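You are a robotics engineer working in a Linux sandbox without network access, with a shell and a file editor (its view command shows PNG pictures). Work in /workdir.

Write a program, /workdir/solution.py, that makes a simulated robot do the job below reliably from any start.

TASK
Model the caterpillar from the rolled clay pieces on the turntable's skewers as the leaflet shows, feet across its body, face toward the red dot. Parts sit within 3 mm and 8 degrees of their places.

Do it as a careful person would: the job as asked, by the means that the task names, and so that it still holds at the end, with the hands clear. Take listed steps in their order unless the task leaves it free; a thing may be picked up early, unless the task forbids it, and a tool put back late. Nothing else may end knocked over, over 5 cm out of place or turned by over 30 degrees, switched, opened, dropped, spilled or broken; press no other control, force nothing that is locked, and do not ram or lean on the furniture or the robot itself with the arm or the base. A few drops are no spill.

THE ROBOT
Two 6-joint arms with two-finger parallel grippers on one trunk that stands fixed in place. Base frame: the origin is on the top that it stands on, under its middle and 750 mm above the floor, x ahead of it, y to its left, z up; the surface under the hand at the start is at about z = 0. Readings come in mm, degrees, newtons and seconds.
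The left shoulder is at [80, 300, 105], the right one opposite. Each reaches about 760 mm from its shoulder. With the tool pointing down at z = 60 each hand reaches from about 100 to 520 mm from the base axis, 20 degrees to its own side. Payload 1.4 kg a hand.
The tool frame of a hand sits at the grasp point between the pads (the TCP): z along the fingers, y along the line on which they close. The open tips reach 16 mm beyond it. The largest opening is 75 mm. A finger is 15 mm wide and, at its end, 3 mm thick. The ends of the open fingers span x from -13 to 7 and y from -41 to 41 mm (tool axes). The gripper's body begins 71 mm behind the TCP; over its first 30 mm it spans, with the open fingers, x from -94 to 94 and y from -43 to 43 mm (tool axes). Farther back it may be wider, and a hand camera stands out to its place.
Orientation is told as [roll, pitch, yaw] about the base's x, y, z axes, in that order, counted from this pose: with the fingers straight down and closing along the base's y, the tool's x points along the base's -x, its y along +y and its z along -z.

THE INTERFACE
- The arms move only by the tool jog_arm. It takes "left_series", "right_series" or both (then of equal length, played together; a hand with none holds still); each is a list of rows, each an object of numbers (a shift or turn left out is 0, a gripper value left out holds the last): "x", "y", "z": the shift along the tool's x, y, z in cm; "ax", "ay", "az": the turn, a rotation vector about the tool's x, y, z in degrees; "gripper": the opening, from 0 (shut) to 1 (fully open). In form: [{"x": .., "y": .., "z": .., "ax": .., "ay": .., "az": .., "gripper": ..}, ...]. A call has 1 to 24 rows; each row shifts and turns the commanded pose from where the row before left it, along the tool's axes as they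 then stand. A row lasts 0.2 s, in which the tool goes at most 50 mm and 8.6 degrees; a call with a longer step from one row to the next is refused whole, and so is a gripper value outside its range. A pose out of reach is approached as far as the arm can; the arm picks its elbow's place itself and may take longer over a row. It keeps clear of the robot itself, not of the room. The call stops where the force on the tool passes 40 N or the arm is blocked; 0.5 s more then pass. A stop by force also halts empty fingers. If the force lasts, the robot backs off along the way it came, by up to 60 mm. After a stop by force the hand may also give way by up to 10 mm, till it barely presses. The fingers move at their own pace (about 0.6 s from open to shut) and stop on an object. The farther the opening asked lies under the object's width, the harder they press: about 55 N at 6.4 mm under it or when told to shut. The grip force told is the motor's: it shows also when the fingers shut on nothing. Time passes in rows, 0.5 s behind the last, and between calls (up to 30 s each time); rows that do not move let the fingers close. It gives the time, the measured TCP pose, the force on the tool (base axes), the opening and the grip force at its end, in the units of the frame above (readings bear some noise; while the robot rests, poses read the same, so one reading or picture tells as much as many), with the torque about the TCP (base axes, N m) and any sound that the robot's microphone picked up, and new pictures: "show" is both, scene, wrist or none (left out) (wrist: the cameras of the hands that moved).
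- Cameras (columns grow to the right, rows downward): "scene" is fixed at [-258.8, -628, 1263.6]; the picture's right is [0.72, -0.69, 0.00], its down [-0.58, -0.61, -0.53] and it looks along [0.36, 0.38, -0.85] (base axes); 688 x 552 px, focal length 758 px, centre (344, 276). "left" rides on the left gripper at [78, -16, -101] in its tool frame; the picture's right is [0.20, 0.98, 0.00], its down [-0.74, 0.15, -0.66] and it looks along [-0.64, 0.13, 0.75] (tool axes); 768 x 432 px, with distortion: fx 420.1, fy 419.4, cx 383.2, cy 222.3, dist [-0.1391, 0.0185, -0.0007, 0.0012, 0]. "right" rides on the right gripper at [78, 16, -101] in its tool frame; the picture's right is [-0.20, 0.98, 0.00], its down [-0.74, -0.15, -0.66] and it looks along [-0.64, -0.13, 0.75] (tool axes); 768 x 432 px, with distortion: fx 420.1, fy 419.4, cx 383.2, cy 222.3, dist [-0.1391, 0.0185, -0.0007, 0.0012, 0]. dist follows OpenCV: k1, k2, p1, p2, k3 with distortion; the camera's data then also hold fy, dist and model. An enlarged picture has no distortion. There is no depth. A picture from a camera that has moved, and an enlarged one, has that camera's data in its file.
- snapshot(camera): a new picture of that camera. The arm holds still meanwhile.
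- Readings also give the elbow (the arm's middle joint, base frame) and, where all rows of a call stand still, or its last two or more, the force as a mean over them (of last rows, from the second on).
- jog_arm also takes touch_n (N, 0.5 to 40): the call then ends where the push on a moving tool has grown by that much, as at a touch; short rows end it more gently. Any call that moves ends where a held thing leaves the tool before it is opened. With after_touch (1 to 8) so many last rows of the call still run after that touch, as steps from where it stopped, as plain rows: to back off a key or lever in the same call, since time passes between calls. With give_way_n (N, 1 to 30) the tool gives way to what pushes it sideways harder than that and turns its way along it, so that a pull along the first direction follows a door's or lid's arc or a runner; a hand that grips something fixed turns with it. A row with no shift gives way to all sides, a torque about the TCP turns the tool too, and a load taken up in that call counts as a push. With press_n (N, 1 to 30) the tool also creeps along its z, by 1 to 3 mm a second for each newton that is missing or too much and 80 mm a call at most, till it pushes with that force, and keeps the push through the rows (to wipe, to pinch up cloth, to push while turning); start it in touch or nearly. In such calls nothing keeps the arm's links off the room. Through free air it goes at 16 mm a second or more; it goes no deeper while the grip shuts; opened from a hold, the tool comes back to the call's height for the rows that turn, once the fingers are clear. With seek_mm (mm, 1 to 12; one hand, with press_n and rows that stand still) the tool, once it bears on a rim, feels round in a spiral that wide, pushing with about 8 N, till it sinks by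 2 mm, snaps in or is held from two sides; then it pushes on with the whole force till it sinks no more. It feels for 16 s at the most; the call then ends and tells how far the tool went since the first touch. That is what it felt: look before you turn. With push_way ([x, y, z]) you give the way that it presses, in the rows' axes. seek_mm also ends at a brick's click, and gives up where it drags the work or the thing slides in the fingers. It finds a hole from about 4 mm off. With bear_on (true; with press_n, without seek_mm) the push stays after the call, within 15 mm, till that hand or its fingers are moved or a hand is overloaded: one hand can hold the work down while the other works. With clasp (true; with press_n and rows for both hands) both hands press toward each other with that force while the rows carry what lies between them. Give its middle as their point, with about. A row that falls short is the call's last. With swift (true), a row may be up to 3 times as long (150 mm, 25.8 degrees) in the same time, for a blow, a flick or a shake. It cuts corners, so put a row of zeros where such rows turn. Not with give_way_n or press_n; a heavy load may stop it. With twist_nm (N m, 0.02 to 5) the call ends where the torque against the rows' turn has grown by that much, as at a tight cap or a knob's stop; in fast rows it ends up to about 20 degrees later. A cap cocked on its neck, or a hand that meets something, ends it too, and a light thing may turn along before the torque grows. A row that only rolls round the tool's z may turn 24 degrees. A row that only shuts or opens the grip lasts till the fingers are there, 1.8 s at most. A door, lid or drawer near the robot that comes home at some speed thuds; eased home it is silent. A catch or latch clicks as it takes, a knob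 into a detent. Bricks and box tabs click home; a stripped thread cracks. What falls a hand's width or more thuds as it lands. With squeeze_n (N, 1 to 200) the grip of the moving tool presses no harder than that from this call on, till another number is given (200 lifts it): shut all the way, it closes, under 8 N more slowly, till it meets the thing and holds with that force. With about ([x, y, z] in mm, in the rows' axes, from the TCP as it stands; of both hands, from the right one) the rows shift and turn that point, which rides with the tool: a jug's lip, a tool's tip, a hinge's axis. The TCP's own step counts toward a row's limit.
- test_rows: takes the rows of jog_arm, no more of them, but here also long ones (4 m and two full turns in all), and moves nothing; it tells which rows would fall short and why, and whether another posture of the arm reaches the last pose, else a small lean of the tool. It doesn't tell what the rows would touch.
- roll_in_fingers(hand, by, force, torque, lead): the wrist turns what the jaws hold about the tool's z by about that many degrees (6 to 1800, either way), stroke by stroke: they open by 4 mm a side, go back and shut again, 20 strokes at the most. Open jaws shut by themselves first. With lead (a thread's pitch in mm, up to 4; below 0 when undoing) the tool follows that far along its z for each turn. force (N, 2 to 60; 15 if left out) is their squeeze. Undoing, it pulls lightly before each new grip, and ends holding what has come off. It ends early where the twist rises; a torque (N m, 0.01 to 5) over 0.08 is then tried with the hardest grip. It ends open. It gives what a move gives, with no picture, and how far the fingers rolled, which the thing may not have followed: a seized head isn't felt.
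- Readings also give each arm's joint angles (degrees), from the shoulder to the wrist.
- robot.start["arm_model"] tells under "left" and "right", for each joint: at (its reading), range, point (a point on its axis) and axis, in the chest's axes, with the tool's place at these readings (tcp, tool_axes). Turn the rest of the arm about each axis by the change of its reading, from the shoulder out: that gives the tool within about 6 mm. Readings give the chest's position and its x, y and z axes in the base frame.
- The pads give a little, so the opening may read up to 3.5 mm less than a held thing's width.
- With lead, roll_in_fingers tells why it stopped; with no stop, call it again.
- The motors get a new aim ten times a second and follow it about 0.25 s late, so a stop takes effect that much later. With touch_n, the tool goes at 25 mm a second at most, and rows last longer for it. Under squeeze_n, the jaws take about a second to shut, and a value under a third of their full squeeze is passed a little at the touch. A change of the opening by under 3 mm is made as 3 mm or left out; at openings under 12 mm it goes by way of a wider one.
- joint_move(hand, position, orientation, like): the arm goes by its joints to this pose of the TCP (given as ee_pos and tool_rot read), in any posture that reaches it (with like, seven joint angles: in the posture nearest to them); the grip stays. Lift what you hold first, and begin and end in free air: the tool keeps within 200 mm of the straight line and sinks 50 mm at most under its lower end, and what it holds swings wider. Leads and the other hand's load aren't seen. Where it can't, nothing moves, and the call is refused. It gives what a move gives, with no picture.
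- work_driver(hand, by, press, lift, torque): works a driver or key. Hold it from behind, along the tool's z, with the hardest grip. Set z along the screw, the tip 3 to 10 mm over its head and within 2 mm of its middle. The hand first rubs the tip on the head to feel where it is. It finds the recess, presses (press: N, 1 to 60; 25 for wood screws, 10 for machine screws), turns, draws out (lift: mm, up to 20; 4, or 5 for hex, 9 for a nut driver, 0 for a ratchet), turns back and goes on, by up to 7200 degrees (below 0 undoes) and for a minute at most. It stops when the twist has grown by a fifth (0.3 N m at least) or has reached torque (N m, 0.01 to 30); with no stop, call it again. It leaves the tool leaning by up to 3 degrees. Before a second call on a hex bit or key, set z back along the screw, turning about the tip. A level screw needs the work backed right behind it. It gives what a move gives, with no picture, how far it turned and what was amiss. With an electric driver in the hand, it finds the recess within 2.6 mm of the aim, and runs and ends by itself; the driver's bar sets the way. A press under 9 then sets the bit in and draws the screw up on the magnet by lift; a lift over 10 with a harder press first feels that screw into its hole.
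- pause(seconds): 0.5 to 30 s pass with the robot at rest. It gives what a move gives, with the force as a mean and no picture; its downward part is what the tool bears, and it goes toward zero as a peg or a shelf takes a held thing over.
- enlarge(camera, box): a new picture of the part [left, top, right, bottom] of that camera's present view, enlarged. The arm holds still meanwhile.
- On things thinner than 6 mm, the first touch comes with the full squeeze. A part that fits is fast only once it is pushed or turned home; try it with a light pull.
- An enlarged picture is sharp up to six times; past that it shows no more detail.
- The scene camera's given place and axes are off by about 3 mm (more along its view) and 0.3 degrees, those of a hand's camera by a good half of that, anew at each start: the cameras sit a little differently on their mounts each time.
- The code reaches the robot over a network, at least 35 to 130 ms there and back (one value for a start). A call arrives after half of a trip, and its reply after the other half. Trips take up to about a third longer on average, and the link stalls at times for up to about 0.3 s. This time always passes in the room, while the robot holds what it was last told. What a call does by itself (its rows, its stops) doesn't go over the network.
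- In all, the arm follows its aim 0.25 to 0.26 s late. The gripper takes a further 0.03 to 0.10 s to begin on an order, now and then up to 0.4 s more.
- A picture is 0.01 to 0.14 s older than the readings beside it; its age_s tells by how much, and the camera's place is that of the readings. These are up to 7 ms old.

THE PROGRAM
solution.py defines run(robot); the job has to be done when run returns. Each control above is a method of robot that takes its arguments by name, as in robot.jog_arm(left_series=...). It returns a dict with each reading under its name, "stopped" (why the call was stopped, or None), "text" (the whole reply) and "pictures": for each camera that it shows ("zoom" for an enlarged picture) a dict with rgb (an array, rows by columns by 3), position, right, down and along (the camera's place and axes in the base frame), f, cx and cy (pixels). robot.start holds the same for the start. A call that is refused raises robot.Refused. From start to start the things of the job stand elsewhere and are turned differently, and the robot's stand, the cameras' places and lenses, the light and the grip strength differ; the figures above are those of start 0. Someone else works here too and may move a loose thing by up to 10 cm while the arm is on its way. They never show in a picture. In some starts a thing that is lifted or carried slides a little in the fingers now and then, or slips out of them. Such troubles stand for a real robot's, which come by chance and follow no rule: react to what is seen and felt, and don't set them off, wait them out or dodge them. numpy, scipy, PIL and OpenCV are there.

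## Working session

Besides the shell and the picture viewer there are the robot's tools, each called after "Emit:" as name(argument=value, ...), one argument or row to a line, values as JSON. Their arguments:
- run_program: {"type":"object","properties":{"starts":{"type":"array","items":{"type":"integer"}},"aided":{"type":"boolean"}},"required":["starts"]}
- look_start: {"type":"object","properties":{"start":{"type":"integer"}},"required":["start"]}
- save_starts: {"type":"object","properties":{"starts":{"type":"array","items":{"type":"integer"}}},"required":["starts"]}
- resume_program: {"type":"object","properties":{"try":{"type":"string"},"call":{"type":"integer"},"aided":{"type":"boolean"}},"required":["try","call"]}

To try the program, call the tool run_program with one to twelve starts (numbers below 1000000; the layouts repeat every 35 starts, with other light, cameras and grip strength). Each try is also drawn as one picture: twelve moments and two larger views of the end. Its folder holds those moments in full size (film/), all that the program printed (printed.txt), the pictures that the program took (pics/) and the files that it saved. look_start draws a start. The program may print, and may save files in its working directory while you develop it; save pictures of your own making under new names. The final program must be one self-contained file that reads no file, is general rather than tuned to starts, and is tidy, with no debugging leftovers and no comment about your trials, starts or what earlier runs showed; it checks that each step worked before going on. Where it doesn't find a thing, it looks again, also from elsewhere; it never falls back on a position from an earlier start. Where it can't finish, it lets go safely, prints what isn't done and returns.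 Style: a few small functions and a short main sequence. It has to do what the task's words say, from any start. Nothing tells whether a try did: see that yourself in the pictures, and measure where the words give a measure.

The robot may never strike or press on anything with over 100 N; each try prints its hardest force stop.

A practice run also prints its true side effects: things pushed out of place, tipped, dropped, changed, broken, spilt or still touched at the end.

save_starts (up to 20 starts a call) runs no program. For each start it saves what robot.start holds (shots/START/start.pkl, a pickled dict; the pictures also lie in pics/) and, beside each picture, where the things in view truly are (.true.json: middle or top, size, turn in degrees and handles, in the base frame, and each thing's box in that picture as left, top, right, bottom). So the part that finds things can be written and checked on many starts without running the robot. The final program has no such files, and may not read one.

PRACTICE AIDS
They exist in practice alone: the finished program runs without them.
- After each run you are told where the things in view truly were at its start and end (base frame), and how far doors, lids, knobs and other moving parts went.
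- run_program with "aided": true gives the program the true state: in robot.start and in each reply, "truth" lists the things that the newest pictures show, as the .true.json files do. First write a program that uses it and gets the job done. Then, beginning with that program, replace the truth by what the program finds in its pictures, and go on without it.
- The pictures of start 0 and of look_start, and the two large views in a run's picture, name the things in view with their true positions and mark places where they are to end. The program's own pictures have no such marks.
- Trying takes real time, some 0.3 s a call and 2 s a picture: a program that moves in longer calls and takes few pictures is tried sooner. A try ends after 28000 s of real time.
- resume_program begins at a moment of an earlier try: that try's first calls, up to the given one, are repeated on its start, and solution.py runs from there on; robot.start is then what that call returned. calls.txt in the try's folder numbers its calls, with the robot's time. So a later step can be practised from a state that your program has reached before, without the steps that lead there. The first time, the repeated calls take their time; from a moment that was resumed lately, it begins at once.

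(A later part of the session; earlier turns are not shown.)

```bash
cd /workdir; cat src/a_geo.py src/b_vision.py src/c_models.py
```

```text
"""Model the clay caterpillar on the turntable's skewers.

The hand cameras do all the seeing: models of the things are fitted to the edges in their pictures. Views of the
turntable first teach each arm how its readings are off. Then each part in the leaflet's order is found, taken (and
regripped if it lies the wrong way), threaded on and inspected. The steps are at the end of this file.
"""
from contextlib import suppress
from copy import copy

import cv2
import numpy as np
from scipy.spatial import ConvexHull
from scipy.spatial.transform import Rotation

# ---------------------------------------------------------------- geometry
# Lengths are mm and angles degrees; a pose is a 4 x 4 matrix, or a stack of them.

X, Y, Z = np.eye(3)
DICE = np.random.default_rng(0)


def norm(v):
    return np.linalg.norm(v, axis=-1)


def unit(v):
    return v / (norm(v)[..., None] + 1e-12)


def pose(place=(0, 0, 0), axes=np.eye(3)):
    T = np.zeros(np.broadcast_shapes(np.shape(place)[:-1], np.shape(axes)[:-2]) + (4, 4))
    T[..., :3, :3], T[..., :3, 3], T[..., 3, 3] = axes, place, 1
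    return T


def twist(v):
    """The pose for a shift and a rotation vector, six numbers."""
    v = np.asarray(v, float)
    axes = Rotation.from_rotvec(np.radians(v[..., 3:]).reshape(-1, 3)).as_matrix()
    return pose(v[..., :3], axes.reshape(v.shape[:-1] + (3, 3)))


def untwist(T):
    turns = Rotation.from_matrix(T[..., :3, :3].reshape(-1, 3, 3)).as_rotvec(degrees=True)
    return np.concatenate([T[..., :3, 3], turns.reshape(T.shape[:-2] + (3,))], -1)


def turn(axis, by):
    return twist(np.multiply.outer(by, np.r_[0, 0, 0, axis]))


def inv(T):
    axes = T[..., :3, :3].swapaxes(-1, -2)
    return pose(-(axes @ T[..., :3, 3:])[..., 0], axes)


def apply(T, points):
    points = np.asarray(points, float)
    moved = np.atleast_2d(points) @ T[..., :3, :3].swapaxes(-1, -2) + T[..., None, :3, 3]
    return moved[..., 0, :] if points.ndim == 1 else moved


def grid(*ranges):
    return np.stack(np.meshgrid(*ranges, indexing='ij'), -1).reshape(-1, len(ranges))


def angle(a, b):
    return np.degrees(np.arccos(np.clip((unit(a) * unit(b)).sum(-1), -1, 1)))


def gap(A, B):
    """Distance and angle between two poses."""
    v = untwist(inv(A) @ B)
    return norm(v[..., :3]), norm(v[..., 3:])


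# ---------------------------------------------------------------- kinematics

DOWN = turn(Y, 180)
TOOL = DOWN @ pose([44, 0, 166.4])
BASES = {'left': pose([60, 300, 105]), 'right': pose([60, -300, 105])}
LINKS = [((0, 0, 0), Z, 0), ((20, 0, 0), Y, 0), ((0, 0, 264), Y, 90),
         ((245, 0, 60), Y, 90), ((0, 0, -74), X, 0), ((0, 0, 0), Z, 0)]
LOWEST = np.array([-148, -88, 2, -88, -88, -118])
HIGHEST = np.array([148, 118, 175, 88, 88, 118])


def link_poses(base, q):
    poses = []
    for i, (offset, axis, zero) in enumerate(LINKS):
        base = base @ pose(offset) @ turn(axis, q[..., i] - zero)
        poses.append(base)
    return poses


def forward(base, q):
    return link_poses(base, q)[-1] @ TOOL


def backward(base, T):
    """The joint angles for tool poses; out of reach, the elbow lies beyond its limit."""
    wrist = inv(base) @ T @ inv(TOOL)
    x, y, z = np.moveaxis(wrist[..., :3, 3], -1, 0)
    yaw = np.degrees(np.arctan2(y, x))
    wrist = turn(Z, -yaw) @ wrist
    side = -np.degrees(np.arcsin(np.clip(wrist[..., 1, 2], -1, 1)))
    pitch = np.arctan2(wrist[..., 0, 2], wrist[..., 2, 2])
    out, up = np.hypot(x, y) - 20 + 74 * np.sin(pitch), z + 74 * np.cos(pitch)
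    bend = np.arccos(np.clip((out ** 2 + up ** 2 - 264 ** 2 - 252.24 ** 2) / (2 * 264 * 252.24), -1, 1))
    shoulder = np.degrees(np.arctan2(out, up) - np.arctan2(252.24 * np.sin(bend), 264 + 252.24 * np.cos(bend)))
    elbow = np.where(bend > 0.2, np.degrees(bend) + 13.76, -90)
    wrist = turn(X, -side) @ turn(Y, -np.degrees(pitch)) @ wrist
    roll = np.degrees(np.arctan2(wrist[..., 1, 0], wrist[..., 0, 0]))
    return np.stack([yaw, shoulder, elbow, np.degrees(pitch) + 180 - shoulder - elbow, side, roll], -1)


def joint_room(q):
    return np.minimum(q - LOWEST, HIGHEST - q).min(-1)


def gravity_torques(q):
    links = link_poses(pose(), q)
    masses = [(1, 1.3, (0, 0, 132)), (2, 1.0, (122, 0, 30)), (4, 0.45, (0, 0, 0)), (5, 1.0, (0, 0, -50))]
    return np.stack([
        sum((np.cross(apply(links[k], at) - links[j][..., :3, 3], -9.81e-3 * kg * Z)
             * (links[j][..., :3, :3] @ LINKS[j][1])).sum(-1) for k, kg, at in masses if k >= j)
        for j in range(6)], -1)


# ---------------------------------------------------------------- fitting models to pictures

def lathe(profile, at=(0, 0, 0), count=48):
    """The points of (radius, height) rings round the z axis."""
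    a = np.arange(count) * 2 * np.pi / count
    return np.vstack([np.c_[r * np.cos(a), r * np.sin(a), np.full(count, z)] for r, z in profile]) + at


def oval(radius, half_height, floor=-np.inf):
    return [(radius * np.cos(a), max(floor, half_height * np.sin(a)))
            for a in np.linspace(-np.pi / 2, np.pi / 2, 33)]


BEARINGS = np.vstack([lathe([(np.cos(a), np.sin(a)) for a in np.radians([-60, -30, 0, 30, 60])], count=16), Z, -Z])


class Shape:
    """A convex solid, or a flat mark that shows only from the side it is facing."""

    def __init__(self, points, spacing=1.4, facing=None):
        self.points, self.spacing, self.facing = np.asarray(points, float), spacing, facing
        self.faces = BEARINGS
        if facing is None and len(points) <= 64:
            self.faces = unit(np.unique(ConvexHull(points).equations[:, :3].round(4), axis=0))
        self.extent = (self.points @ self.faces.T).max(0)

    def hides(self, eye, points, margin=0):
        along = (points - eye) @ self.faces.T + 1e-9
        t = (self.extent + margin - self.faces @ eye) / along
        return np.where(along < 0, t, 0).max(1) < np.where(along > 0, t, 1).min(1).clip(max=1)

    def distance(self, points):
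        """A lower bound of the distance from the solid."""
        away = norm(points - points.clip(self.points.min(0), self.points.max(0)))
        near = away < 70
        beyond = (points[near] @ self.faces.T - self.extent).max(-1)
        away[near] = np.where(beyond > 0, np.maximum(away[near], beyond), beyond)
        return away


def sample(image, pixels, how=cv2.INTER_LINEAR):
    count = pixels.size // 2
    rows = np.resize(np.float32(pixels), (count // 512 + 1, 512, 2))
    values = cv2.remap(image, rows, None, how, borderMode=cv2.BORDER_REPLICATE)
    return values.reshape(-1, *image.shape[2:])[:count].reshape(pixels.shape[:-1] + image.shape[2:])


class Picture:
    def __init__(self, shot, place, blockers=(), cast=0):
        self.rgb, self.pose, self.blockers = shot['rgb'], place, list(blockers)
        self.f, self.centre = shot['f'], np.array([shot['cx'], shot['cy']])
        blurred = cv2.GaussianBlur(np.float32(self.rgb) / 255, (0, 0), 0.8 if self.f < 600 else 1.2)
        self.lab = cv2.cvtColor(blurred, cv2.COLOR_RGB2Lab)
        self.grain = 0.15 + np.median(norm(self.lab[2::4, ::4] - self.lab[:-2:4, ::4]))
        ratios = -np.diff(np.log(cv2.GaussianBlur(np.float32(self.rgb), (0, 0), 1.5) + 3))
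        self.tints = np.float32(np.dstack([ratios, self.lab[..., 0] / 200]) - cast)  # log R/G, log G/B, lightness

    def behind(self, shapes, T):
        """The same picture, with what these solids cover taken as hidden."""
        other = copy(self)
        other.blockers = self.blockers + [(shapes, T)]
        return other

    def pixels(self, points):
        seen = apply(inv(self.pose), points)
        return seen[..., :2] / np.maximum(seen[..., 2:], 1) * self.f + self.centre

    def rays(self, pixels):
        flat = (pixels - self.centre) / self.f
        return unit(np.concatenate([flat, np.ones_like(flat[..., :1])], -1)) @ self.pose[:3, :3].T

    def shows(self, points):
        pixels = self.pixels(points)
        shown = ((pixels > 3) & (pixels < np.array(self.rgb.shape[1::-1]) - 4)).all(-1)
        for shapes, T in self.blockers:
            for shape in shapes:
                shown &= ~shape.hides(apply(inv(T), self.pose[:3, 3]), apply(inv(T), points), 1)
        return shown

    def scale(self, point):
        return self.f / norm(point - self.pose[:3, 3])

    def contrast(self, pixels, normals, reach):
        """The change of colour along short lines through the pixels."""
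        steps = np.arange(-reach - 1, reach + 1.1, 0.5)
        colours = sample(self.lab, pixels[:, None] + normals[:, None] * steps[:, None], cv2.INTER_CUBIC)
        return steps[2:-2], norm(colours[:, 4:] - colours[:, :-4])


def outline(picture, shapes, T):
    """Visible points on the model's contours, their outward normals in the picture and their shapes' numbers."""
    eye, rows = apply(inv(T), picture.pose[:3, 3]), [np.zeros((0, 6))]
    for i, shape in enumerate(shapes):
        if shape.facing is not None and unit(eye - shape.points.mean(0)) @ shape.facing < 0.3:
            continue
        pixels = picture.pixels(apply(T, shape.points))
        hull = cv2.convexHull(np.float32(pixels), returnPoints=False)[:, 0]
        hull = np.r_[hull, hull[0]]
        sides = np.diff(pixels[hull], axis=0)
        way = np.r_[0, np.cumsum(norm(sides) + 1e-9)]
        at = np.arange(0.01, way[-1], shape.spacing * min(picture.scale(apply(T, shape.points[0])), 50))
        points = np.transpose([np.interp(at, way, c) for c in shape.points[hull].T])
        normals = unit(sides)[np.searchsorted(way, at) - 1][:, ::-1] * [1, -1]
        shown = picture.shows(apply(T, points))
        for other in shapes:
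            if other is not shape and other.facing is None:
                shown &= ~other.hides(eye, points, 0 if shape.facing is None else -3.5)
        rows.append(np.c_[points, normals, np.full(len(at), i)][shown])
    rows = np.vstack(rows)
    return rows[:, :3], rows[:, 3:5], rows[:, 5].astype(int)


def nearest_edges(picture, pixels, normals, reach):
    steps, change = picture.contrast(pixels, normals, reach)
    before, middle, after = change[:, :-2], change[:, 1:-1], change[:, 2:]
    peaks = middle * ((middle >= before) & (middle > after))
    best = np.arange(len(pixels)), np.argmax(peaks / (peaks + 12) * np.exp(-(steps[1:-1] / reach) ** 2), 1)
    fine = 0.25 * (before - after)[best] / np.minimum((before + after - 2 * middle)[best], -1e-6)
    sharpness = (peaks[best] - np.percentile(change, 30, 1)).clip(min=0) / picture.grain
    return pixels + normals * (steps[1:-1][best[1]] + fine.clip(-0.5, 0.5))[:, None], sharpness


def slide(picture, shapes, T, reach):
    """Shift the model across the view, by up to so many pixels, to where it best meets edges."""
    points, normals, _ = outline(picture, shapes, T)
    if len(points) < 10:
        return T
    steps, change = picture.contrast(picture.pixels(apply(T, points)), normals, reach * 1.5)
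    shifts = grid(*[np.arange(-reach, reach + 1)] * 2)
    index = np.rint((shifts @ normals.T - steps[0]) * 2).astype(int).clip(0, len(steps) - 1)
    best = shifts[np.argmax((change / (change + 10))[np.arange(len(points)), index].sum(1))]
    depth = apply(inv(picture.pose) @ T, points.mean(0))[2]
    return pose(picture.pose[:3, :2] @ best * depth / picture.f) @ T


class Fit:
    """The pose at which a model's contours lie on the edges of some pictures, near a first guess."""

    def __init__(self, pictures, shapes, guess, spread, reaches=(12, 8, 5, 3, 3), start=None):
        self.pose, prior = guess if start is None else start, np.diag(1 / np.repeat(spread, 6 // len(spread)) ** 2.0)
        self.certainty, self.hits, self.numbers = prior, np.zeros(0, bool), np.zeros(0, int)
        for reach in reaches:
            contours = [(picture, *outline(picture, shapes, self.pose)) for picture in pictures]
            matches = [(picture, points, normals, numbers,
                        *nearest_edges(picture, picture.pixels(apply(self.pose, points)), normals, reach))
                       for picture, points, normals, numbers in contours if len(points)]
            for scale in reach / np.arange(3, 7) if matches else ():
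                slopes, misses, strength, self.numbers = map(np.concatenate, zip(*[self.misses(*m) for m in matches]))
                weights = strength / (strength + 4) / (1 + (misses / scale) ** 2) ** 2 / (2 * scale) ** 2
                self.certainty = slopes.T @ (slopes * weights[:, None]) + prior
                pull = slopes.T @ (weights * misses) - prior @ untwist(inv(guess) @ self.pose)
                self.pose = self.pose @ twist(np.linalg.solve(self.certainty, pull))
                self.hits = (abs(misses) < reach / 3) & (strength > 1.5)
        self.marks = sum(self.hits[self.numbers == i].sum() > max(9, 0.65 * np.sum(self.numbers == i))
                         for i, shape in enumerate(shapes) if shape.facing is not None)
        self.score = self.hits.sum() - 0.45 * len(self.hits)
        self.quality = self.hits.sum() / max(len(self.hits), 25)

    def misses(self, picture, points, normals, numbers, edges, strength):
        relative = inv(picture.pose) @ self.pose
        seen = apply(relative, points)
        flat = seen[:, :2] / seen[:, 2:]
        slopes = np.c_[normals, -(normals * flat).sum(1)] * picture.f / seen[:, 2:] @ relative[:3, :3]
        return (np.c_[slopes, np.radians(np.cross(points, slopes))],
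                ((edges - flat * picture.f - picture.centre) * normals).sum(1), strength, numbers)


# ---------------------------------------------------------------- the things
# Shapes serve for seeing them; beads, rows of (x, y, z, radius), for keeping clear of them.

def chain(start, end, radius, count):
    return np.c_[np.linspace(start, end, count), np.full(count, radius)]


def carry(T, beads):
    moved = apply(T, beads[:, :3])
    return np.concatenate([moved, np.broadcast_to(beads[:, 3:], moved.shape[:-1] + (1,))], -1)


def ring(radius, at, facing, spacing=1):
    return Shape(lathe([(radius, 0)], at), spacing, facing)


FINGER = np.array([(16, -5, 3), (-12, -29, 7), (-33, -46, 14), (-62, -94, 22)])  # z, back edge's x, thickness
HAND_BEADS = np.vstack([chain((-44, 0, -100), (-44, 0, -200), 34, 4), chain((-10, 0, -122), (60, 0, -114), 16, 4),
                        chain((88, -17, -110), (88, 17, -110), 20, 2), chain((-85, -25, -100), (-85, 25, -100), 16, 3)])


def hand_shapes(width):
    sections = [grid([back, 7], [width / 2, width / 2 + thick], [z]) for z, back, thick in FINGER]
    fingers = [Shape(np.vstack(pair) * [1, side, 1]) for pair in zip(sections, sections[1:]) for side in (1, -1)]
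    return fingers + [Shape(grid([-94, 9], np.array([-1, 1]) * max(56, width / 2 + 25), [-62, -95]))]


def hand_corners(width):
    z = np.array([16, 11, 5, -3, -12, -33, -62, -95])
    backs, thicks = (np.interp(-z, -FINGER[:, 0], FINGER[:, i]) for i in (1, 2))
    return np.vstack([grid([back, (back + 7) / 2, 7], np.outer([1, -1], [width / 2, width / 2 + thick]).ravel(), [h],
                           [(16 - h) / 20]) for h, back, thick in zip(z, backs, thicks)])


BOARD_TOP, TURNTABLE_TOP = 10, 46
WOOD = np.array([0.24, 0.39, 0.29])
DOT = np.array([0, -91.9, 0.2])
SKEWERS = np.array([(-57.7, -3.7, 92), (-7.7, 6.3, 66.9), (37.1, 2.2, 60.6), (75, -7.9, 54.6)])
TURNTABLE = [Shape(lathe([(111.2, -0.4)], count=360), 4, Z), ring(7.9, DOT, Z, 2.2),
             *[Shape(lathe([(2.35, 0), (2.35, h - 3), (1, h)], (x, y, 0), 24), 1.6) for x, y, h in SKEWERS]]
TURNTABLE_SOLID = Shape(lathe([(115, 0), (115, -36)], count=16))
SKEWER_BEADS = np.vstack([chain((x, y, 2), (x, y, h - 2), 2.6, int(h / 5)) for x, y, h in SKEWERS])
HOLDERS = [(29, -275, 0), (29, -335, 0)]
HOLDER_BEADS = np.vstack([np.c_[lathe([(6.5, 19.5)], at, 8), np.full(8, 5.5)] for at in HOLDERS])
BOARD = [Shape(grid([-160, 160], [-400, 400], [BOARD_TOP]), 10, Z),
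         *[ring(radius, np.add(at, 24 * Z), Z, 2) for at in HOLDERS for radius in (3, 11)]]
BOARD_SOLID = Shape(grid([-160, 160], [-400, 400], [0, BOARD_TOP]))
LEAFLET = [Shape([(0, -210, 0), (0, 210, 0), (145, 210, 265), (145, -210, 265)], 8, unit(np.array([-265, 0, 145])))]
LEAFLET_SOLID = Shape(np.vstack([grid([0, 193], [-210, 210], [0]), grid([138, 150], [-210, 210], [265])]))
WALL_SOLID = Shape(grid([205, 400], [-1500, 1500], [0, 1500]))
MAST_SOLIDS = [Shape(lathe([(49, 0), (49, 40), (44, 75)], count=16)),
               Shape(np.vstack([lathe([(26, 60)], count=12), lathe([(26, 600)], (-180, 0, 0), 12)]))]


class Kind:
    """A sort of part. Its origin is where the fingers pinch it, and its z axis runs up the hole."""

    def __init__(self, name, tint, foot, shapes, beads, tip_room, period=15):
        self.name, self.tint, self.foot, self.shapes, self.period = name, np.array(tint), foot, shapes, period
        self.beads = np.array(beads, float)
        self.radius = (norm(self.beads[:, :3]) + self.beads[:, 3]).max()
        self.girth, self.tip_room = min(self.radius, 2.5 * self.beads[0, 3]), tip_room
        self.solids = [shape for shape in shapes if shape.facing is None]
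        self.skin = np.vstack([shape.points[::3] for shape in self.solids])
        marks = [(shape.points.mean(0), shape) for shape in shapes if shape.facing is not None]
        self.circles = np.array([[*bead, 0, 0, 0] for bead in self.beads]
                                + [[*at, norm(shape.points - at).max(), *shape.facing] for at, shape in marks])

    def height(self, poses):
        """How far the part reaches below its origin."""
        return -(poses[..., 2, :3] @ self.skin.T).min(-1)

    def difference(self, A, B):
        """The angle between two attitudes, but for spins that make no odds."""
        spin = angle(A[..., :3, 1], B[..., :3, 1]) + self.period / 2
        return np.maximum(angle(A[..., :3, 2], B[..., :3, 2]), abs(spin % self.period - self.period / 2))


def funnel(height):
    way = np.sign(height)
    return [ring(5.05, (0, 0, height), way * Z), ring(3, (0, 0, height - 2 * way), way * Z)]


def top_hole(radius, x=0):
    rim = lathe([(3, 0)], (x, 0, 0))
    rim[:, 2] = np.sqrt(radius ** 2 - norm(rim) ** 2)
    return Shape(rim, 0.8, unit(rim.mean(0)))


def eyeball(azimuth):
    T = turn(Z, azimuth) @ turn(X, 70.5)
    return Shape(apply(T, lathe(oval(4.45, 2.6, 0), (0, 0, 25.1), 24)), 1, unit(T[:3, 2] + Z / 7))


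def ball(name, tint, radius, foot, marks, tip_room=8, period=15):
    shapes = [Shape(lathe(oval(radius, radius, -foot)), radius / 10), *funnel(-foot), *marks]
    return Kind(name, tint, foot, shapes, [(0, 0, 0, radius)], tip_room, period)


GREY = ball('grey ball', (0.09, 0.13, 0.37), 25, 23.1, [top_hole(25)])
RED = ball('red ball', (0.57, 0.3, 0.28), 23, 21.1, [top_hole(23)])
CREAM = ball('cream ball', (0.05, 0.15, 0.45), 20, 17.2, [top_hole(20)])
BROWN = ball('brown ball', (0.34, 0.24, 0.22), 17, 14.4, [top_hole(17)])
BOBBLE = ball('bobble', (0.23, 0.87, 0.38), 10.5, 7.8, [], 3.5)
HEAD = ball('head', (-0.13, 0.51, 0.36), 26, 24, [top_hole(26, 12.5), top_hole(26, -12.5), eyeball(25), eyeball(-25)], 8, 360)
COLLAR = Kind('collar', (-0.49, -0.17, 0.31), 5.5,
              [Shape(lathe([(14.5 + r, z) for r, z in oval(5.5, 5.5)]), 2), *funnel(5.5), *funnel(-5.5)],
              np.c_[lathe([(14.5, 0)], count=12), np.full(12, 5.5)], 2.5)
FEET = Kind('feet', (0.02, -0.02, 0.2), 6.5,
            [Shape(lathe([(9.4, 6.5), (9.8, 6.1), (9.8, -6.1), (9.4, -6.5)])), ring(9.6, (0, 0, 6.5), Z, 3),
             ring(3, (0, 0, 6.5), Z), ring(9.6, (0, 0, -6.5), -Z, 3), *funnel(-6.5),
             *[Shape(lathe(oval(9.45, 7.45, -5.45), (0, y, -1.05))) for y in (17.45, -17.45)],
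             *[ring(6.45, (0, y, -6.5), -Z, 2) for y in (17.45, -17.45)]],
            [(0, 17.5, -1, 9), (0, 0, 0, 9.8), (0, -17.5, -1, 9)], 3.5, 180)
FEELER = Kind('feeler', (0.75, 0.19, 0.27), 37.9,
              [Shape(lathe(oval(8.4, 8.4))), Shape(lathe([(2.45, -7), (2.45, -34.9), (1, -37.9)]), 0.8)],
              np.vstack([[(0, 0, 0, 8.4)], chain((0, 0, -13), (0, 0, -35.3), 2.45, 6)]), 4.5)
KINDS = [FEET, GREY, RED, CREAM, BROWN, BOBBLE, COLLAR, HEAD, FEELER]


class Part:
    """A part, its pose (in the room if loose, in the tool if held) and how sure that is, up to 1."""

    def __init__(self, kind, place, score=1):
        self.kind, self.pose, self.score = kind, place, score

    def examined(self):
        return self.score == 1

    def beads(self):
        return carry(self.pose, self.kind.beads if self.examined() else np.array([[0, 0, 0, self.kind.girth]]))


class Seat(Part):
    """Where a part belongs on the turntable, and by how much it is then threaded on."""

    def __init__(self, kind, place, depth):
        super().__init__(kind, pose(place))
        self.depth = depth


def skewered(kind, skewer, bottom):
    x, y, tip = SKEWERS[skewer]
    return Seat(kind, (x, y, bottom + kind.foot), tip - bottom)


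HEAD_SEAT = skewered(HEAD, 0, 71.8)
SEATS = [*[skewered(FEET, i, 0) for i in range(4)],
         *[skewered(kind, i, 13) for i, kind in enumerate([GREY, RED, CREAM, BROWN])],
         skewered(BOBBLE, 1, 56.7), skewered(BOBBLE, 2, 49.8), skewered(BOBBLE, 3, 43.9),
         skewered(COLLAR, 0, 60.8), HEAD_SEAT,
         *[Seat(FEELER, apply(HEAD_SEAT.pose, (x, 0, 46.8)), 14.5) for x in (-12.5, 12.5)]]
```

```bash
cd /workdir; cat src/d_arm.py src/e_room.py
```

```text
# ---------------------------------------------------------------- the arms

class Trouble(Exception):
    """A step did not work out; looking again and another attempt may help."""


class OutOfReach(Trouble):
    """No posture was found for a step."""


class Crowded(Trouble):
    """There is no room for the fingers round a part."""


class Stopped(Trouble):
    """A move ended early."""


# How far the readings may be off: the arm's base, its joints' zeros, their sag per N m, the camera's mount.
DOUBTS = np.r_[30, 30, 1.5, 0.5, 0.7, 5, 0.6, 0.6, 2, 2, 2, 0.02, 0.1, 0.3, 0.6, 5, 1.7, 1.7, 1.7, 0.17, 0.17, 0.17]
PLAY = np.array([0.6, 0.6, 0.4, 0.1, 0.1, 0.15])
CLEAR_RAY = unit(np.array([0, -0.27, 1]))  # the part of a hand camera's view that lies clear of the fingers


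def camera_pose(shot):
    return pose(shot['position'], np.transpose([shot['right'], shot['down'], shot['along']]))


def rows_through(poses):
    return [dict(zip(('x', 'y', 'z', 'ax', 'ay', 'az'), (row / [10, 10, 10, 1, 1, 1]).tolist()))
            for row in untwist(inv(poses[:-1]) @ poses[1:])]


class Arm:
    """One arm, moved in true poses: it learns from the turntable's looks how its readings are off."""

    def __init__(self, robot, side):
        self.robot, self.side, self.reply = robot, side, robot.start
        self.lens = robot.start['pictures'][side]
        self.given_mount = inv(self.reading()) @ camera_pose(self.lens)
        self.load = None
        self.forget()

    def forget(self):
        self.errors, self.doubt, self.cast = np.zeros(len(DOUBTS)), np.diag(DOUBTS ** 2), 0

    def reading(self):
        axes = Rotation.from_euler('xyz', self.reply[self.side + '_tool_rot'], degrees=True).as_matrix()
        return pose(self.reply[self.side + '_ee_pos'], axes) @ DOWN

    def width(self):
        return self.reply[self.side + '_gripper_width']

    def force(self):
        return np.array(self.reply[self.side + '_wrist_force'])

    def holds(self):
        return self.width() > 8

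    def base(self):
        return BASES[self.side] @ twist(self.errors[..., :6])

    def mount(self):
        return self.given_mount @ twist(self.errors[..., 16:])

    def joint_errors(self, q):
        return np.insert(self.errors[..., 6:11] + self.errors[..., 11:16] * gravity_torques(q)[1:], 0, 0, -1)

    def joints(self):
        q = backward(BASES[self.side], self.reading())
        return q + self.joint_errors(q)

    def tool(self):
        return forward(self.base(), self.joints())

    def eye(self):
        return self.tool() @ self.mount()

    def room(self, q):
        return joint_room(q - np.r_[0, self.errors[6:11]])

    def learn(self, fit, truth):
        """A Kalman step from a thing that was seen at fit.pose and stands at truth; False if that cannot be."""
        seen, start, count = inv(self.eye()) @ fit.pose, self.errors, len(DOUBTS)
        noise = np.linalg.inv(fit.certainty) + np.diag(PLAY ** 2)
        for _ in range(3):
            errors = self.errors
            self.errors = errors + np.vstack([np.zeros(count), np.eye(count) * 1e-3])
            misses = untwist(inv(truth) @ self.eye() @ seen)
            slopes = (misses[1:] - misses[0]).T / 1e-3
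            miss = misses[0] + slopes @ (start - errors)
            spread = slopes @ self.doubt @ slopes.T + noise
            gain = self.doubt @ slopes.T @ np.linalg.inv(spread)
            self.errors = start - gain @ miss
        if miss @ np.linalg.solve(spread, miss) > 8 ** 2:
            self.errors = start
            return False
        self.doubt = self.doubt - gain @ slopes @ self.doubt
        return True

    def jog(self, rows, **options):
        try:
            self.reply = self.robot.jog_arm(**{self.side + '_series': rows}, **options)
        except self.robot.Refused as refusal:
            raise Trouble(f'the {self.side} arm refused: {refusal}') from refusal
        if self.reply['stopped']:
            raise Stopped(f"the {self.side} arm stopped: {self.reply['stopped']}")

    def as_read(self, path):
        """The readings along true joint angles that begin at the present ones."""
        poses = forward(BASES[self.side], np.array([q - self.joint_errors(q - self.joint_errors(q)) for q in path]))
        poses[0] = self.reading()
        return poses

    def reaches(self, tools):
        """Whether the robot's own body leaves the way through these tool poses free."""
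        first, *rest = backward(self.base(), np.array(tools))
        rows = rows_through(self.as_read([*np.linspace(self.joints(), first, 14), *rest]))
        with suppress(self.robot.Refused):
            return 'short' not in self.robot.test_rows(**{self.side + '_series': rows})['text']

    def follow(self, path, step, **options):
        poses = self.as_read(path)
        steps = untwist(inv(poses[:-1]) @ poses[1:])
        time = np.r_[0, np.cumsum(np.maximum(norm(steps[:, :3]) / step, norm(steps[:, 3:]) / 7) + 1e-9)]
        index, share = np.divmod(np.interp(np.linspace(0, time[-1], int(time[-1]) + 2), time, range(len(poses))), 1)
        index = index.astype(int)
        poses = poses[index] @ twist(np.vstack([steps, np.zeros(6)])[index] * share[:, None])
        for first in range(0, len(poses) - 1, 24):
            leg = poses[first:first + 25]
            self.jog(rows_through(leg), **options)
            if gap(self.reading(), leg[-1])[0] > 25:
                raise OutOfReach(f'the {self.side} arm falls short')

    def straight(self, goal, within=np.inf, step=15, **options):
        """Go in a straight line, then take up what the soft joints leave of the way; if held up, stop pushing."""
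        way = untwist(inv(self.tool()) @ goal)
        path = backward(self.base(), self.tool() @ twist(np.linspace(0, way, 2 + int(norm(way[:3]) / 10))))
        if self.room(path[-1]) < -2:
            raise OutOfReach(f'the {self.side} arm cannot reach there')
        free, lead = self.force(), np.zeros(3)
        self.follow(path, step, **options)
        for _ in range(5):
            miss = apply(inv(self.tool()), goal[:3, 3])
            lead += miss
            if norm(miss) < within:
                return
            if min(norm(self.force()), norm(self.force() - free)) > 4.5 or norm(lead) > 20:
                return self.jog(rows_through(pose([lead / 2, 0 * lead])))
            self.jog(rows_through(pose([0 * miss, miss])), **options)

    def shift(self, by):
        self.jog(rows_through(pose(np.outer([0, 0.5, 1], by @ self.tool()[:3, :3]))))

    def grip(self, width, squeeze=5):
        self.jog([{'gripper': float(np.clip(width / 75, 0, 1))}], squeeze_n=squeeze)

    def look(self, point=None, radius=40):
        """A picture of the whole view, or one enlarged to show so many mm round a point."""
        size = np.array(self.lens['rgb'].shape[1::-1])
        middle = half = size / 2
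        if point is not None:
            seen = apply(inv(self.eye()), point)
            flat = seen[:2] / seen[2]
            middle = flat * np.polyval([*self.lens['dist'][1::-1], 1], flat @ flat) * self.lens['f']
            half = half * np.clip(radius * self.lens['f'] / seen[2] / half[1], 1 / 6, 1)
            middle = np.clip(middle + [self.lens['cx'], self.lens['cy']], half, size - half)
        box = np.r_[middle - half, middle + half].round().astype(int).tolist()
        shot = self.robot.enlarge(camera=self.side, box=box)['pictures']['zoom']
        picture = Picture(shot, self.eye(), [(hand_shapes(self.width()), self.tool())], self.cast)
        return picture.behind(self.load.kind.solids, self.tool() @ self.load.pose) if self.load and point is None else picture


# ---------------------------------------------------------------- what stands where, and moving among it

TURNS = np.arange(0, 360, 15)
SLANTS = np.array([-45, -30, -16, -8, 0, 8, 16, 30, 45])
PITCHES = np.arange(-180, 180, 10)
ATTITUDES = turn(Z, TURNS)[:, None, None] @ turn(X, SLANTS)[:, None] @ turn(Y, PITCHES) @ DOWN


def arm_beads(links):
    return np.concatenate([carry(links[2], chain((40, 0, 50), (245, 0, 60), 42, 5)),
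                           carry(links[3], chain((0, 0, -74), (85, 0, -74), 36, 3))], -2)


def shoulder_beads(links):
    return np.concatenate([carry(links[0], chain((0, 0, -80), (10, 0, 0), 56, 3)),
                           carry(links[1], chain((0, 0, 60), (0, 0, 240), 40, 5))], -2)


def bead_gaps(a, b):
    return np.min([(norm(bead[:, None, :3] - b[..., :3]) - b[..., 3]).min(1) - bead[:, 3] for bead in a.swapaxes(0, 1)], 0)


def overlook(arm, yaw=70):
    """A high posture that looks down on the table; at this yaw it is out of the other arm's way."""
    side = 1 if arm.side == 'left' else -1
    return np.array([yaw * side, 0, 65, 84, -30 * side, 110 * side], float)


class Room:
    def __init__(self, robot):
        self.arms = [Arm(robot, side) for side in BASES]
        self.turntable = self.board = self.leaflet = self.busy = None
        self.loose, self.unseen = [], []  # parts that lie about, and places that no picture has shown well
        self.built = {}  # the seats that are filled, and how their parts stand on the turntable
        self.doubted, self.faults = [], {}  # the seats to be inspected, and how often each was found askew

    def solids(self):
        mast = pose(np.mean([arm.base()[:3, 3] for arm in self.arms], 0) - [60, 0, 105])
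        standing = [(TURNTABLE_SOLID, self.turntable), (BOARD_SOLID, self.board), (LEAFLET_SOLID, self.leaflet),
                    (WALL_SOLID, self.leaflet), *[(solid, mast) for solid in MAST_SOLIDS]]
        return [(solid, T) for solid, T in standing if T is not None]

    def floor(self, points):
        on_board = (abs(apply(inv(self.board), points)[..., :2]) < [160, 400]).all(-1)
        return np.where(norm(points[..., :2] - self.turntable[:2, 3]) < 112, TURNTABLE_TOP, BOARD_TOP * on_board)

    def model(self):
        """The shapes of the turntable with what is built on it."""
        return TURNTABLE + [Shape(apply(part.pose, shape.points), 2.5) for part in self.built for shape in part.kind.solids]

    def built_parts(self, but=None):
        parts = [Part(seat.kind, self.turntable @ T) for seat, T in self.built.items()]
        return [part for part in parts if but is None or gap(part.pose, but.pose)[0] > 8]

    def beads(self, arm, but):
        other = self.arms[arm is self.arms[0]]
        links = link_poses(other.base(), overlook(other))
        beads = [arm_beads(links), shoulder_beads(links), carry(links[-1] @ TOOL, HAND_BEADS)]
        beads += [carry(T, b) for T, b in [(self.board, HOLDER_BEADS), (self.turntable, SKEWER_BEADS)] if T is not None]
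        return np.vstack(beads + [part.beads() for part in self.loose + self.built_parts(but) if part is not but])

    def in_sight(self, eye, points):
        """Which points neither the furniture, the model nor the robot hides."""
        beads = np.vstack([shoulder_beads(link_poses(arm.base(), arm.joints())) for arm in self.arms]
                          + [part.beads() for part in self.built_parts()])
        rays = unit(points - eye)[:, None]
        along = (rays * (beads[:, :3] - eye)).sum(-1).clip(0, norm(points - eye)[:, None])
        hidden = [solid.hides(apply(inv(T), eye), apply(inv(T), points), -1) for solid, T in self.solids()]
        return ~np.any(hidden, 0) & (norm(eye + rays * along[..., None] - beads[:, :3]) > beads[:, 3]).all(1)

    def sees(self, picture, points):
        return picture.shows(points) & self.in_sight(picture.pose[:3, 3], points)

    def clearances(self, arm, q, width, but=None, load=None):
        """For each posture, the room left toward the large solids and toward the small things."""
        links = link_poses(arm.base(), q)
        tools, beads = links[-1] @ TOOL, self.beads(arm, but)
        hand = carry(tools, HAND_BEADS if load is None else np.vstack([HAND_BEADS, load.beads()]))
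        limbs = np.concatenate([hand, arm_beads(links)], 1) + [0, 0, 0, 6]
        points = np.concatenate([limbs, carry(tools, hand_corners(width))], 1)
        large = np.min([points[..., 2]] + [solid.distance(apply(inv(T), points[..., :3])) for solid, T in self.solids()], 0)
        large = np.minimum((large - points[..., 3]).min(1), bead_gaps(hand, shoulder_beads(links)) - 10)
        seen = apply(inv(tools), beads[:, :3])
        small = (np.min([shape.distance(seen) for shape in hand_shapes(width)], 0) - beads[:, 3]).min(1)
        return large, np.minimum(small, bead_gaps(limbs, beads))

    def costs(self, arm, tools, width, wanted, but=None, load=None):
        """How awkward the tool poses are: infinite out of reach or where anything is touched."""
        q = backward(arm.base(), tools)
        room = arm.room(q)
        costs, fine = np.full(room.shape, np.inf), (room > 2) & (tools[..., 2, 2] < 0.1)
        if fine.any():
            batches = np.array_split(q[fine], fine.sum() // 1000 + 1)
            left = np.hstack([self.clearances(arm, batch, width, but, load) for batch in batches]) / np.reshape(wanted, (-1, 1))
            tight = np.where(left > 0.1, 10 * (1 - left.clip(max=1)) ** 2, np.inf).sum(0)
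            costs[fine] = tight + (1 - room[fine].clip(max=12) / 12) ** 2 * 3 + (1 - q[fine, 2].clip(max=50) / 50) * 6
        return costs

    def take_turn(self, arm):
        if self.busy not in (arm, None):
            self.travel(self.busy, overlook(self.busy))
        self.busy = arm

    def travel(self, arm, goal):
        """Go to joint angles by a short way that keeps well clear."""
        self.take_turn(arm)
        start, count = arm.joints(), 120
        shares = DICE.uniform([0, 0.6], [0.4, 1], (count, 2))[..., None]
        lifts = DICE.uniform([-8, -45, -30, -15, 0, 0], [8, 0, 20, 15, 0, 0], (count, 2, 6))
        vias = start + (goal - start) * shares + lifts * np.linspace(0, 1.2, count)[:, None, None]
        vias = vias.clip(np.minimum(LOWEST + 6, np.minimum(start, goal)), np.maximum(HIGHEST - 6, np.maximum(start, goal)))
        paths = np.concatenate([np.linspace(start, vias[:, 0], 10, False), np.linspace(vias[:, 0], vias[:, 1], 24, False),
                                np.linspace(vias[:, 1], goal, 10)]).swapaxes(0, 1)
        for paths in (paths[:1], paths):
            left = np.min(self.clearances(arm, paths.reshape(-1, 6), arm.width(), load=arm.load), 0).reshape(len(paths), -1)
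            if left.min() > 45:
                break
        tools = forward(arm.base(), paths)
        lengths = np.add(*gap(tools[:, :-1], tools[:, 1:]))
        best = np.argmin((lengths * (1 + 60 * (1 - left[:, 1:].clip(max=45) / 45) ** 3)).sum(1) + 3000 * (left[:, 1:].min(1) < 3))
        if left[best].min() < min(0, left[best, 0] - 1):
            raise OutOfReach(f'no free way for the {arm.side} arm')
        arm.follow(paths[best], 25 if arm.load else 35)

    def viewpoints(self, arm, point, distance, direction=Z):
        """Joint angles that show a point from that far, with their costs; best seen from the direction."""
        tools = ATTITUDES[:, :, abs(PITCHES) <= 60].reshape(-1, 4, 4)
        eyes = tools @ arm.mount()
        rays = eyes[:, :3, :3] @ CLEAR_RAY
        tools = pose(point - distance * rays - eyes[:, :3, 3]) @ tools
        q = backward(arm.base(), tools)
        costs = self.costs(arm, tools, arm.width(), 45, load=arm.load) + 30 * ~self.in_sight(point, point - distance * rays)
        return q, costs + (angle(-rays, direction) / 13) ** 2 + abs(q - arm.joints()).max(1) / 60

    def view(self, point, distances, direction=Z):
        """Bring the camera that is best placed for it to one of the distances from a point; gives its arm."""
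        options = [(costs.min() + rank + 3 * (arm is not self.busy), arm, q[costs.argmin()])
                   for arm in self.arms for rank, distance in enumerate(distances)
                   for q, costs in [self.viewpoints(arm, point, distance, direction)]]
        cost, arm, q = min(options, key=lambda option: option[0])
        if np.isinf(cost):
            raise OutOfReach(f'no view of {point.round()}')
        self.travel(arm, q)
        return arm
```

```bash
cd /workdir; cat src/f_find.py src/g_survey.py
```

```text
# ---------------------------------------------------------------- recognising parts

SPOKES = np.float32(lathe([(1, 0)], count=12)[:, :2])


def rims(picture, centres, facings):
    """The pixels of some circles' middles, and their twelve spokes in pixels per mm."""
    u, middles = unit(np.cross(facings, [1e-3, 2e-3, 1])), picture.pixels(centres)
    axes = np.stack([picture.pixels(centres + way) - middles for way in (u, np.cross(facings, u))], -2)
    return np.float32(middles[..., None, :]), SPOKES @ np.float32(axes)


def rim_contrast(colours, middles, spokes, radii, band):
    change = norm(sample(colours, middles + spokes * (radii - band)) - sample(colours, middles + spokes * (radii + band)))
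    return change / (change + 8)


def circle_scores(picture, colours, kind, poses):
    circles, count = kind.circles, len(kind.beads)
    centres, radii = apply(poses, circles[:, :3]), circles[:, 3]
    sights = unit(picture.pose[:3, 3] - centres)
    facings = np.concatenate([sights[:, :count], circles[count:, 4:] @ poses[:, :3, :3].swapaxes(1, 2)], 1)
    found = rim_contrast(colours, *rims(picture, centres, facings), np.float32(radii[:, None, None]), 1.2)
    found[:, count:] = np.minimum(found, np.roll(found, 6, -1))[:, count:]
    shown = (((facings * sights).sum(-1) - 0.25) * 3).clip(0, 1)
    shown[:, 1:count] = norm(np.cross(np.diff(centres[:, :count], axis=1), sights[:, 1:count])) / norm(np.diff(circles[:count, :3], axis=0))
    return (found.mean(-1) - 0.4 + 0.15 * shown) * shown @ np.sqrt(radii)


def mark_swaps(kind, count):
    """Random turns that bring one of the part's marks to the place of another, or spin it on the spot."""
    ways = unit(np.vstack([Z, kind.circles[len(kind.beads):, :3]]))
    frames = turn(Z, np.degrees(np.arctan2(ways[:, 1], ways[:, 0]))) @ turn(Y, angle(ways, Z))
    return DICE.choice(frames, count) @ turn(Z, DICE.uniform(0, 360, count)) @ inv(DICE.choice(frames, count))


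def likely_poses(picture, kind, guess, spread):
    """A few distinct poses at which the part's circles meet edges, found by breeding random ones."""
    colours = cv2.GaussianBlur(picture.lab, (0, 0), 0.4 * picture.scale(guess[:3, 3]))
    poses = guess @ twist(DICE.normal(0, spread, (2000, 6)))
    for generation in range(8):
        scores = circle_scores(picture, colours, kind, poses) - 0.02 * norm(untwist(inv(guess) @ poses) / spread) ** 2
        parents = []
        while len(parents) < 20 and len(poses):
            parents.append(poses[scores.argmax()])
            other = kind.difference(poses, parents[-1]) > 20
            poses, scores = poses[other], scores[other]
        sizes = np.exp(DICE.uniform(np.log([0.15, 1.5]), np.log([3, 25]), (len(parents), 60, 2)))
        steps = DICE.normal(0, np.repeat(sizes, 3, -1))
        steps[:, 0] = 0
        poses = (np.array(parents)[:, None] @ twist(steps)).reshape(-1, 4, 4)
        if generation == 1:
            fresh = guess @ twist(DICE.normal(0, spread, (int(40 * spread[3]), 6)))
            poses = np.vstack([poses, pose(parents[0][:3, 3], fresh[:, :3, :3])])
        if generation in (3, 4):
            poses = np.vstack([poses, parents[0] @ mark_swaps(kind, int(20 * spread[3]))])
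    return parents


def recognise(picture, kind, guess, spread):
    """The best fit of a part that lies within the spread (across and along its axis, tilt, spin) of the guess."""
    reaches = np.rint(picture.scale(guess[:3, 3]) * np.array([2.5, 1.6, 1, 0.8, 0.8])).clip(min=4)
    spread = np.repeat(spread, [2, 1, 2, 1])
    known = spread[3] < 40

    def refined(starts):
        return [Fit([picture], kind.shapes, guess if known else T, spread.clip(max=25), reaches, T) for T in starts]

    def merit(fit):
        turned = kind.difference(fit.pose, guess)
        return fit.score - 2 * (turned / spread[5]) ** 2 - 3 * (kind is BOBBLE and turned > 15)

    best = max(refined(likely_poses(picture, kind, guess, spread)[:3 if known else 8]), key=merit)
    rivals = [pose(best.pose[:3, 3], guess[:3, :3]), slide(picture, kind.shapes, guess, 2 * reaches[0]), guess, best.pose]
    if kind is FEELER:
        sideways = unit(np.cross(Z, apply(inv(best.pose), picture.pose[:3, 3])))
        rivals += [best.pose @ turn(sideways, by) for by in (-14, -6, 6, 14)]
    if kind is BOBBLE and not known:  # a flat that is seen edge on shows only in the outline
        rivals += list(pose(best.pose[:3, 3], picture.pose[:3, :3]) @ turn(Z, TURNS) @ turn(Y, 80))
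    if not known:
        rivals += [best.pose @ turn(Y, by) for by in (90, 180, 270)] + [best.pose @ turn(Z, 180)]
    return max([best] + refined(rivals), key=merit)


# ---------------------------------------------------------------- surveying the table

def whiteness(picture):
    return cv2.GaussianBlur(np.float32(picture.rgb.min(-1)) / 255, (0, 0), 2)


def woodiness(picture):
    return np.float32(np.exp(-(norm(picture.tints - WOOD) / 0.25) ** 2))


def locate(pictures, face, shade, middle, spread):
    """The level pose (x, y, z, yaw), within a spread round a middle, where a flat face most stands out by its shade."""
    corners = face.points[cv2.convexHull(np.float32(face.points[:, :2]), returnPoints=False)[:, 0]]
    rim = np.linspace(corners, np.roll(corners, 1, 0), 8, False).swapaxes(0, 1).reshape(-1, 3)
    rim, centre = rim[::len(rim) // 32], corners.mean(0)
    pairs = np.vstack([centre + (rim - centre) * (1 + side * band) for side in (-1, 1) for band in (0.03, 0.1, 0.25)])
    shades = []
    for picture in pictures:
        height, width = picture.rgb.shape[:2]
        rays = picture.rays(grid(np.arange(0, height, 4), np.arange(0, width, 4))[:, ::-1])
        shown = np.uint8(picture.shows(picture.pose[:3, 3] + 250 * rays)).reshape(-1, (width + 3) // 4)
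        shades.append(np.where(cv2.resize(cv2.erode(shown, None), (width, height)), shade(picture), np.nan))
    bounds = np.subtract(middle, spread), np.add(middle, spread)
    tried = DICE.uniform(*bounds, (2500, 4))
    for step in (30, 15, 8, 4, 2, 0):
        poses = pose(tried[:, :3]) @ turn(Z, tried[:, 3])
        seen = [sample(image, picture.pixels(apply(poses, pairs))) for picture, image in zip(pictures, shades)]
        order = np.argsort(-np.nansum(np.subtract(*np.split(np.array(seen), 2, -1)), (0, 2)))
        tried = DICE.normal(np.repeat(tried[order[:10]], 30, 0), step * np.array([1, 1, 0, 0.25])).clip(*bounds)
    return poses[order[0]]


def spot_turntable(room, picture):
    disc = locate([picture], TURNTABLE[0], whiteness, [375, -50, TURNTABLE_TOP, 0], [225, 450, 0, 0])
    disc = Fit([picture], TURNTABLE[:1], disc, [20, 4], (20, 12, 8, 5)).pose
    turned, dot = disc @ turn(Z, np.arange(0, 360, 3)), (TURNTABLE[1].points[::8] + 2 * DOT) / 3
    redness = sample(picture.lab, picture.pixels(apply(turned, dot)))[..., 1].mean(1)
    return Fit([picture], room.model(), turned[redness.argmax()], [20, 6])


def find_turntable(room, arm):
    for yaw in (-35, -15, -55, 5, -75, 25):
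        room.travel(arm, overlook(arm, yaw))
        fit = spot_turntable(room, arm.look())
        if fit.quality > 0.65 and fit.marks == 2 and fit.hits.sum() > 150:
            return fit
    raise Trouble(f'the {arm.side} camera finds no turntable')


def level(T):
    return pose([T[0, 3], T[1, 3], TURNTABLE_TOP]) @ turn(Z, np.degrees(np.arctan2(T[1, 0], T[0, 0])))


def varied_views(room, arm, count):
    """Postures that differ widely and show the turntable, in an order that keeps the way short."""
    options = [room.viewpoints(arm, apply(room.turntable, 20 * Z), distance) for distance in (270, 340, 410)]
    postures, costs = map(np.concatenate, zip(*options))
    postures, costs = postures[costs < costs.min() + 7], costs[costs < costs.min() + 7]
    chosen = [arm.joints()]
    for _ in range(count):
        novelty = np.min([norm((postures - q) * [1, 1, 1, 1.5, 1.2, 0.6]) for q in chosen], 0)
        chosen.append(postures[np.argmax(novelty - 4 * costs)])
    del chosen[0]
    while chosen:
        yield chosen.pop(np.argmin([abs(q - arm.joints()).max() for q in chosen]))


def calibrate(room, arm):
    """Learn from views of the turntable how the arm's readings and its camera's colours are off."""
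    arm.forget()
    fit = find_turntable(room, arm)
    if room.turntable is None:
        room.turntable = level(fit.pose)
        room.leaflet = pose(room.turntable[:3, 3] * [1, 1, 0] + 140 * X)  # to be kept clear of till it is found
    arm.learn(fit, room.turntable)
    wood, tints = apply(room.turntable, lathe([(140, BOARD_TOP - TURNTABLE_TOP)])), []
    for q in varied_views(room, arm, 8):
        room.travel(arm, q)
        picture = arm.look()
        fit = max((Fit([picture], room.model(), slide(picture, TURNTABLE, room.turntable, reach), [20, 6])
                   for reach in (15, 45)), key=lambda fit: fit.score)
        if fit.quality > 0.65 and arm.learn(fit, room.turntable):
            tints.append(sample(picture.tints, picture.pixels(wood[room.sees(picture, wood)])))
    if len(tints) < 6:
        raise Trouble(f'too few good views of the turntable for the {arm.side} arm')
    arm.cast = np.median(np.vstack(tints), 0) - WOOD


def disc_scores(picture, kind, centres):
    """How much a round thing of the kind's size and tint shows at each of the centres."""
    scores, radius = np.zeros(len(centres)), 19 if kind is COLLAR else kind.beads[0, 3]
    slack = 0.08 + norm(kind.tint[:2]) / 6
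    likely = norm(sample(picture.tints, picture.pixels(centres)) - kind.tint) < 0.2 + slack
    sights = unit(picture.pose[:3, 3] - centres[likely])
    middles, spokes = rims(picture, centres[likely], unit(sights + 5 * Z) if kind is COLLAR else sights)
    edge = np.sort(rim_contrast(picture.lab, middles, spokes, radius, 1.9), 1)[:, :8].mean(1)
    off_tint = np.sort(norm(sample(picture.tints, middles + spokes * 0.65 * radius) - kind.tint), 1)[:, 8]
    scores[likely] = edge - 2 * (off_tint - slack).clip(min=0) - 0.2 * off_tint
    return scores


def spot_parts(room, picture):
    eye, xs, ys = picture.pose[:3, 3], np.arange(0, 760, 2.0), np.arange(-800, 700, 2.0)
    floor, parts = grid(xs, ys, [0.0]), []
    pixels = picture.pixels(floor)
    in_view = (norm(floor - eye) < 700) & ((pixels > 0) & (pixels < picture.rgb.shape[1::-1])).all(1)
    floor[in_view, 2] = room.floor(floor[in_view])
    model = np.vstack([carry(room.turntable, SKEWER_BEADS)] + [part.beads() for part in room.built_parts()])
    for kind in KINDS:
        centres, scores = floor + min(kind.foot, kind.beads[0, 3]) * Z, np.zeros(len(floor), np.float32)
        scores[in_view] = disc_scores(picture, kind, centres[in_view]).clip(min=0)
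        scores = scores.reshape(len(xs), -1)
        if kind is FEET:
            discs, toes = cv2.dilate(scores, None), np.rint(lathe([(8.75, 0)], count=36)[:18, :2]).astype(int)
            pairs = np.max([np.minimum(np.roll(discs, toe, (0, 1)), np.roll(discs, -toe, (0, 1))) for toe in toes], 0)
            scores = 0.7 * pairs + 0.5 * np.minimum(scores, 2 * pairs)
        peaks = np.flatnonzero((scores > 0.3) & (scores == cv2.dilate(scores, np.ones((9, 9)))))
        peaks = peaks[room.sees(picture, centres[peaks] + 3 * Z)
                      & (norm(centres[peaks, None] - model[:, :3]) > model[:, 3] + 0.6 * kind.beads[0, 3]).all(1)
                      & (LEAFLET_SOLID.distance(apply(inv(room.leaflet), centres[peaks])) > 0.7 * kind.girth)
                      & (norm(np.cross(unit(centres[peaks] - eye), apply(room.turntable, DOT) - eye)) > 8)]
        parts += [Part(kind, pose(centres[i]), scores.flat[i] - norm(centres[i] - eye) / 5000) for i in peaks]
    return parts


def best_parts(room, parts):
    """The likeliest of some sightings: no two on one spot, and no doubtful ones beyond the number yet to be used."""
    held, kept = [arm.load for arm in room.arms if arm.load], []
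    for part in sorted(parts, key=lambda part: -part.score):
        needed = sum(seat.kind is part.kind for seat in SEATS) > sum(p.kind is part.kind for p in [*kept, *held, *room.built])
        if (needed or part.score > 0.52) and all(
                norm(part.pose[:2, 3] - other.pose[:2, 3]) > 0.6 * (part.kind.girth + other.kind.girth) for other in kept):
            kept.append(part)
    return kept


def notice(room, picture):
    """Bring the list of loose parts, and of places not yet seen, up to date with a picture."""
    eye, spotted = picture.pose[:3, 3], spot_parts(room, picture)

    def outdated(part):
        place = part.pose[:3, 3]
        if part.examined() and any(p.kind is part.kind and norm(p.pose[:2, 3] - place[:2]) < 8 for p in spotted):
            return False
        return (norm(eye - place) < 350 and angle(eye - place, Z) < 40
                and room.sees(picture, lathe([(part.kind.girth, 3)], place, 8)).all())

    room.loose = best_parts(room, [part for part in room.loose if not outdated(part)] + spotted)
    seen = np.all([room.sees(picture, room.unseen + way) for way in lathe([(25, 0)], count=4)], 0)
    room.unseen = room.unseen[~seen | (norm(room.unseen - eye) > 550)]


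def place_furniture(room, pictures):
    """Find the board under the turntable and the leaflet behind it."""
    flat, (x, y) = [9, 9, 0.01, 0.01, 0.01, 2], room.turntable[:2, 3]
    board = locate(pictures, BOARD[0], woodiness, [x, y, 0, 0], [110, 150, 0, 45])
    room.board = Fit(pictures, BOARD, board, flat, (12, 8, 6, 4)).pose
    pictures = [picture.behind([TURNTABLE_SOLID], room.turntable) for picture in pictures]
    leaflet = locate(pictures, LEAFLET[0], whiteness, [room.board[0, 3] + 220, y, 0, 0], [80, 150, 0, 15])
    room.leaflet = Fit(pictures, LEAFLET, leaflet, flat, (16, 12, 8, 6)).pose


def survey(room):
    """Find the turntable again, sweep both cameras over the table and note afresh what lies where."""
    seen, pictures = level(find_turntable(room, room.busy).pose), []
    if np.greater(gap(seen, room.turntable), (5, 2)).any():
        room.turntable = seen
    for arm in sorted(room.arms, key=lambda arm: arm is not room.busy):
        for yaw in (-70, -35, 0, 35, 70):
            room.travel(arm, overlook(arm, yaw))
            pictures.append(arm.look())
    place_furniture(room, pictures)
    room.loose, room.unseen = [], grid(np.arange(40, 700, 30), np.arange(-730, 560, 30), [20])
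    room.unseen[:, 2] += room.floor(room.unseen).astype(int)
    for picture in pictures:
        notice(room, picture)


def search(room):
    """Look closely at the next of the places that have not been seen well."""
    nearby = norm(room.unseen[:, None] - room.unseen) < 100
    point = room.unseen[np.argmax(nearby.sum(1) - norm(room.unseen - room.turntable[:3, 3]) / 15)]
    room.unseen = room.unseen[norm(room.unseen - point) > 50]
    with suppress(OutOfReach):
        notice(room, room.view(point, (300, 400)).look())
```

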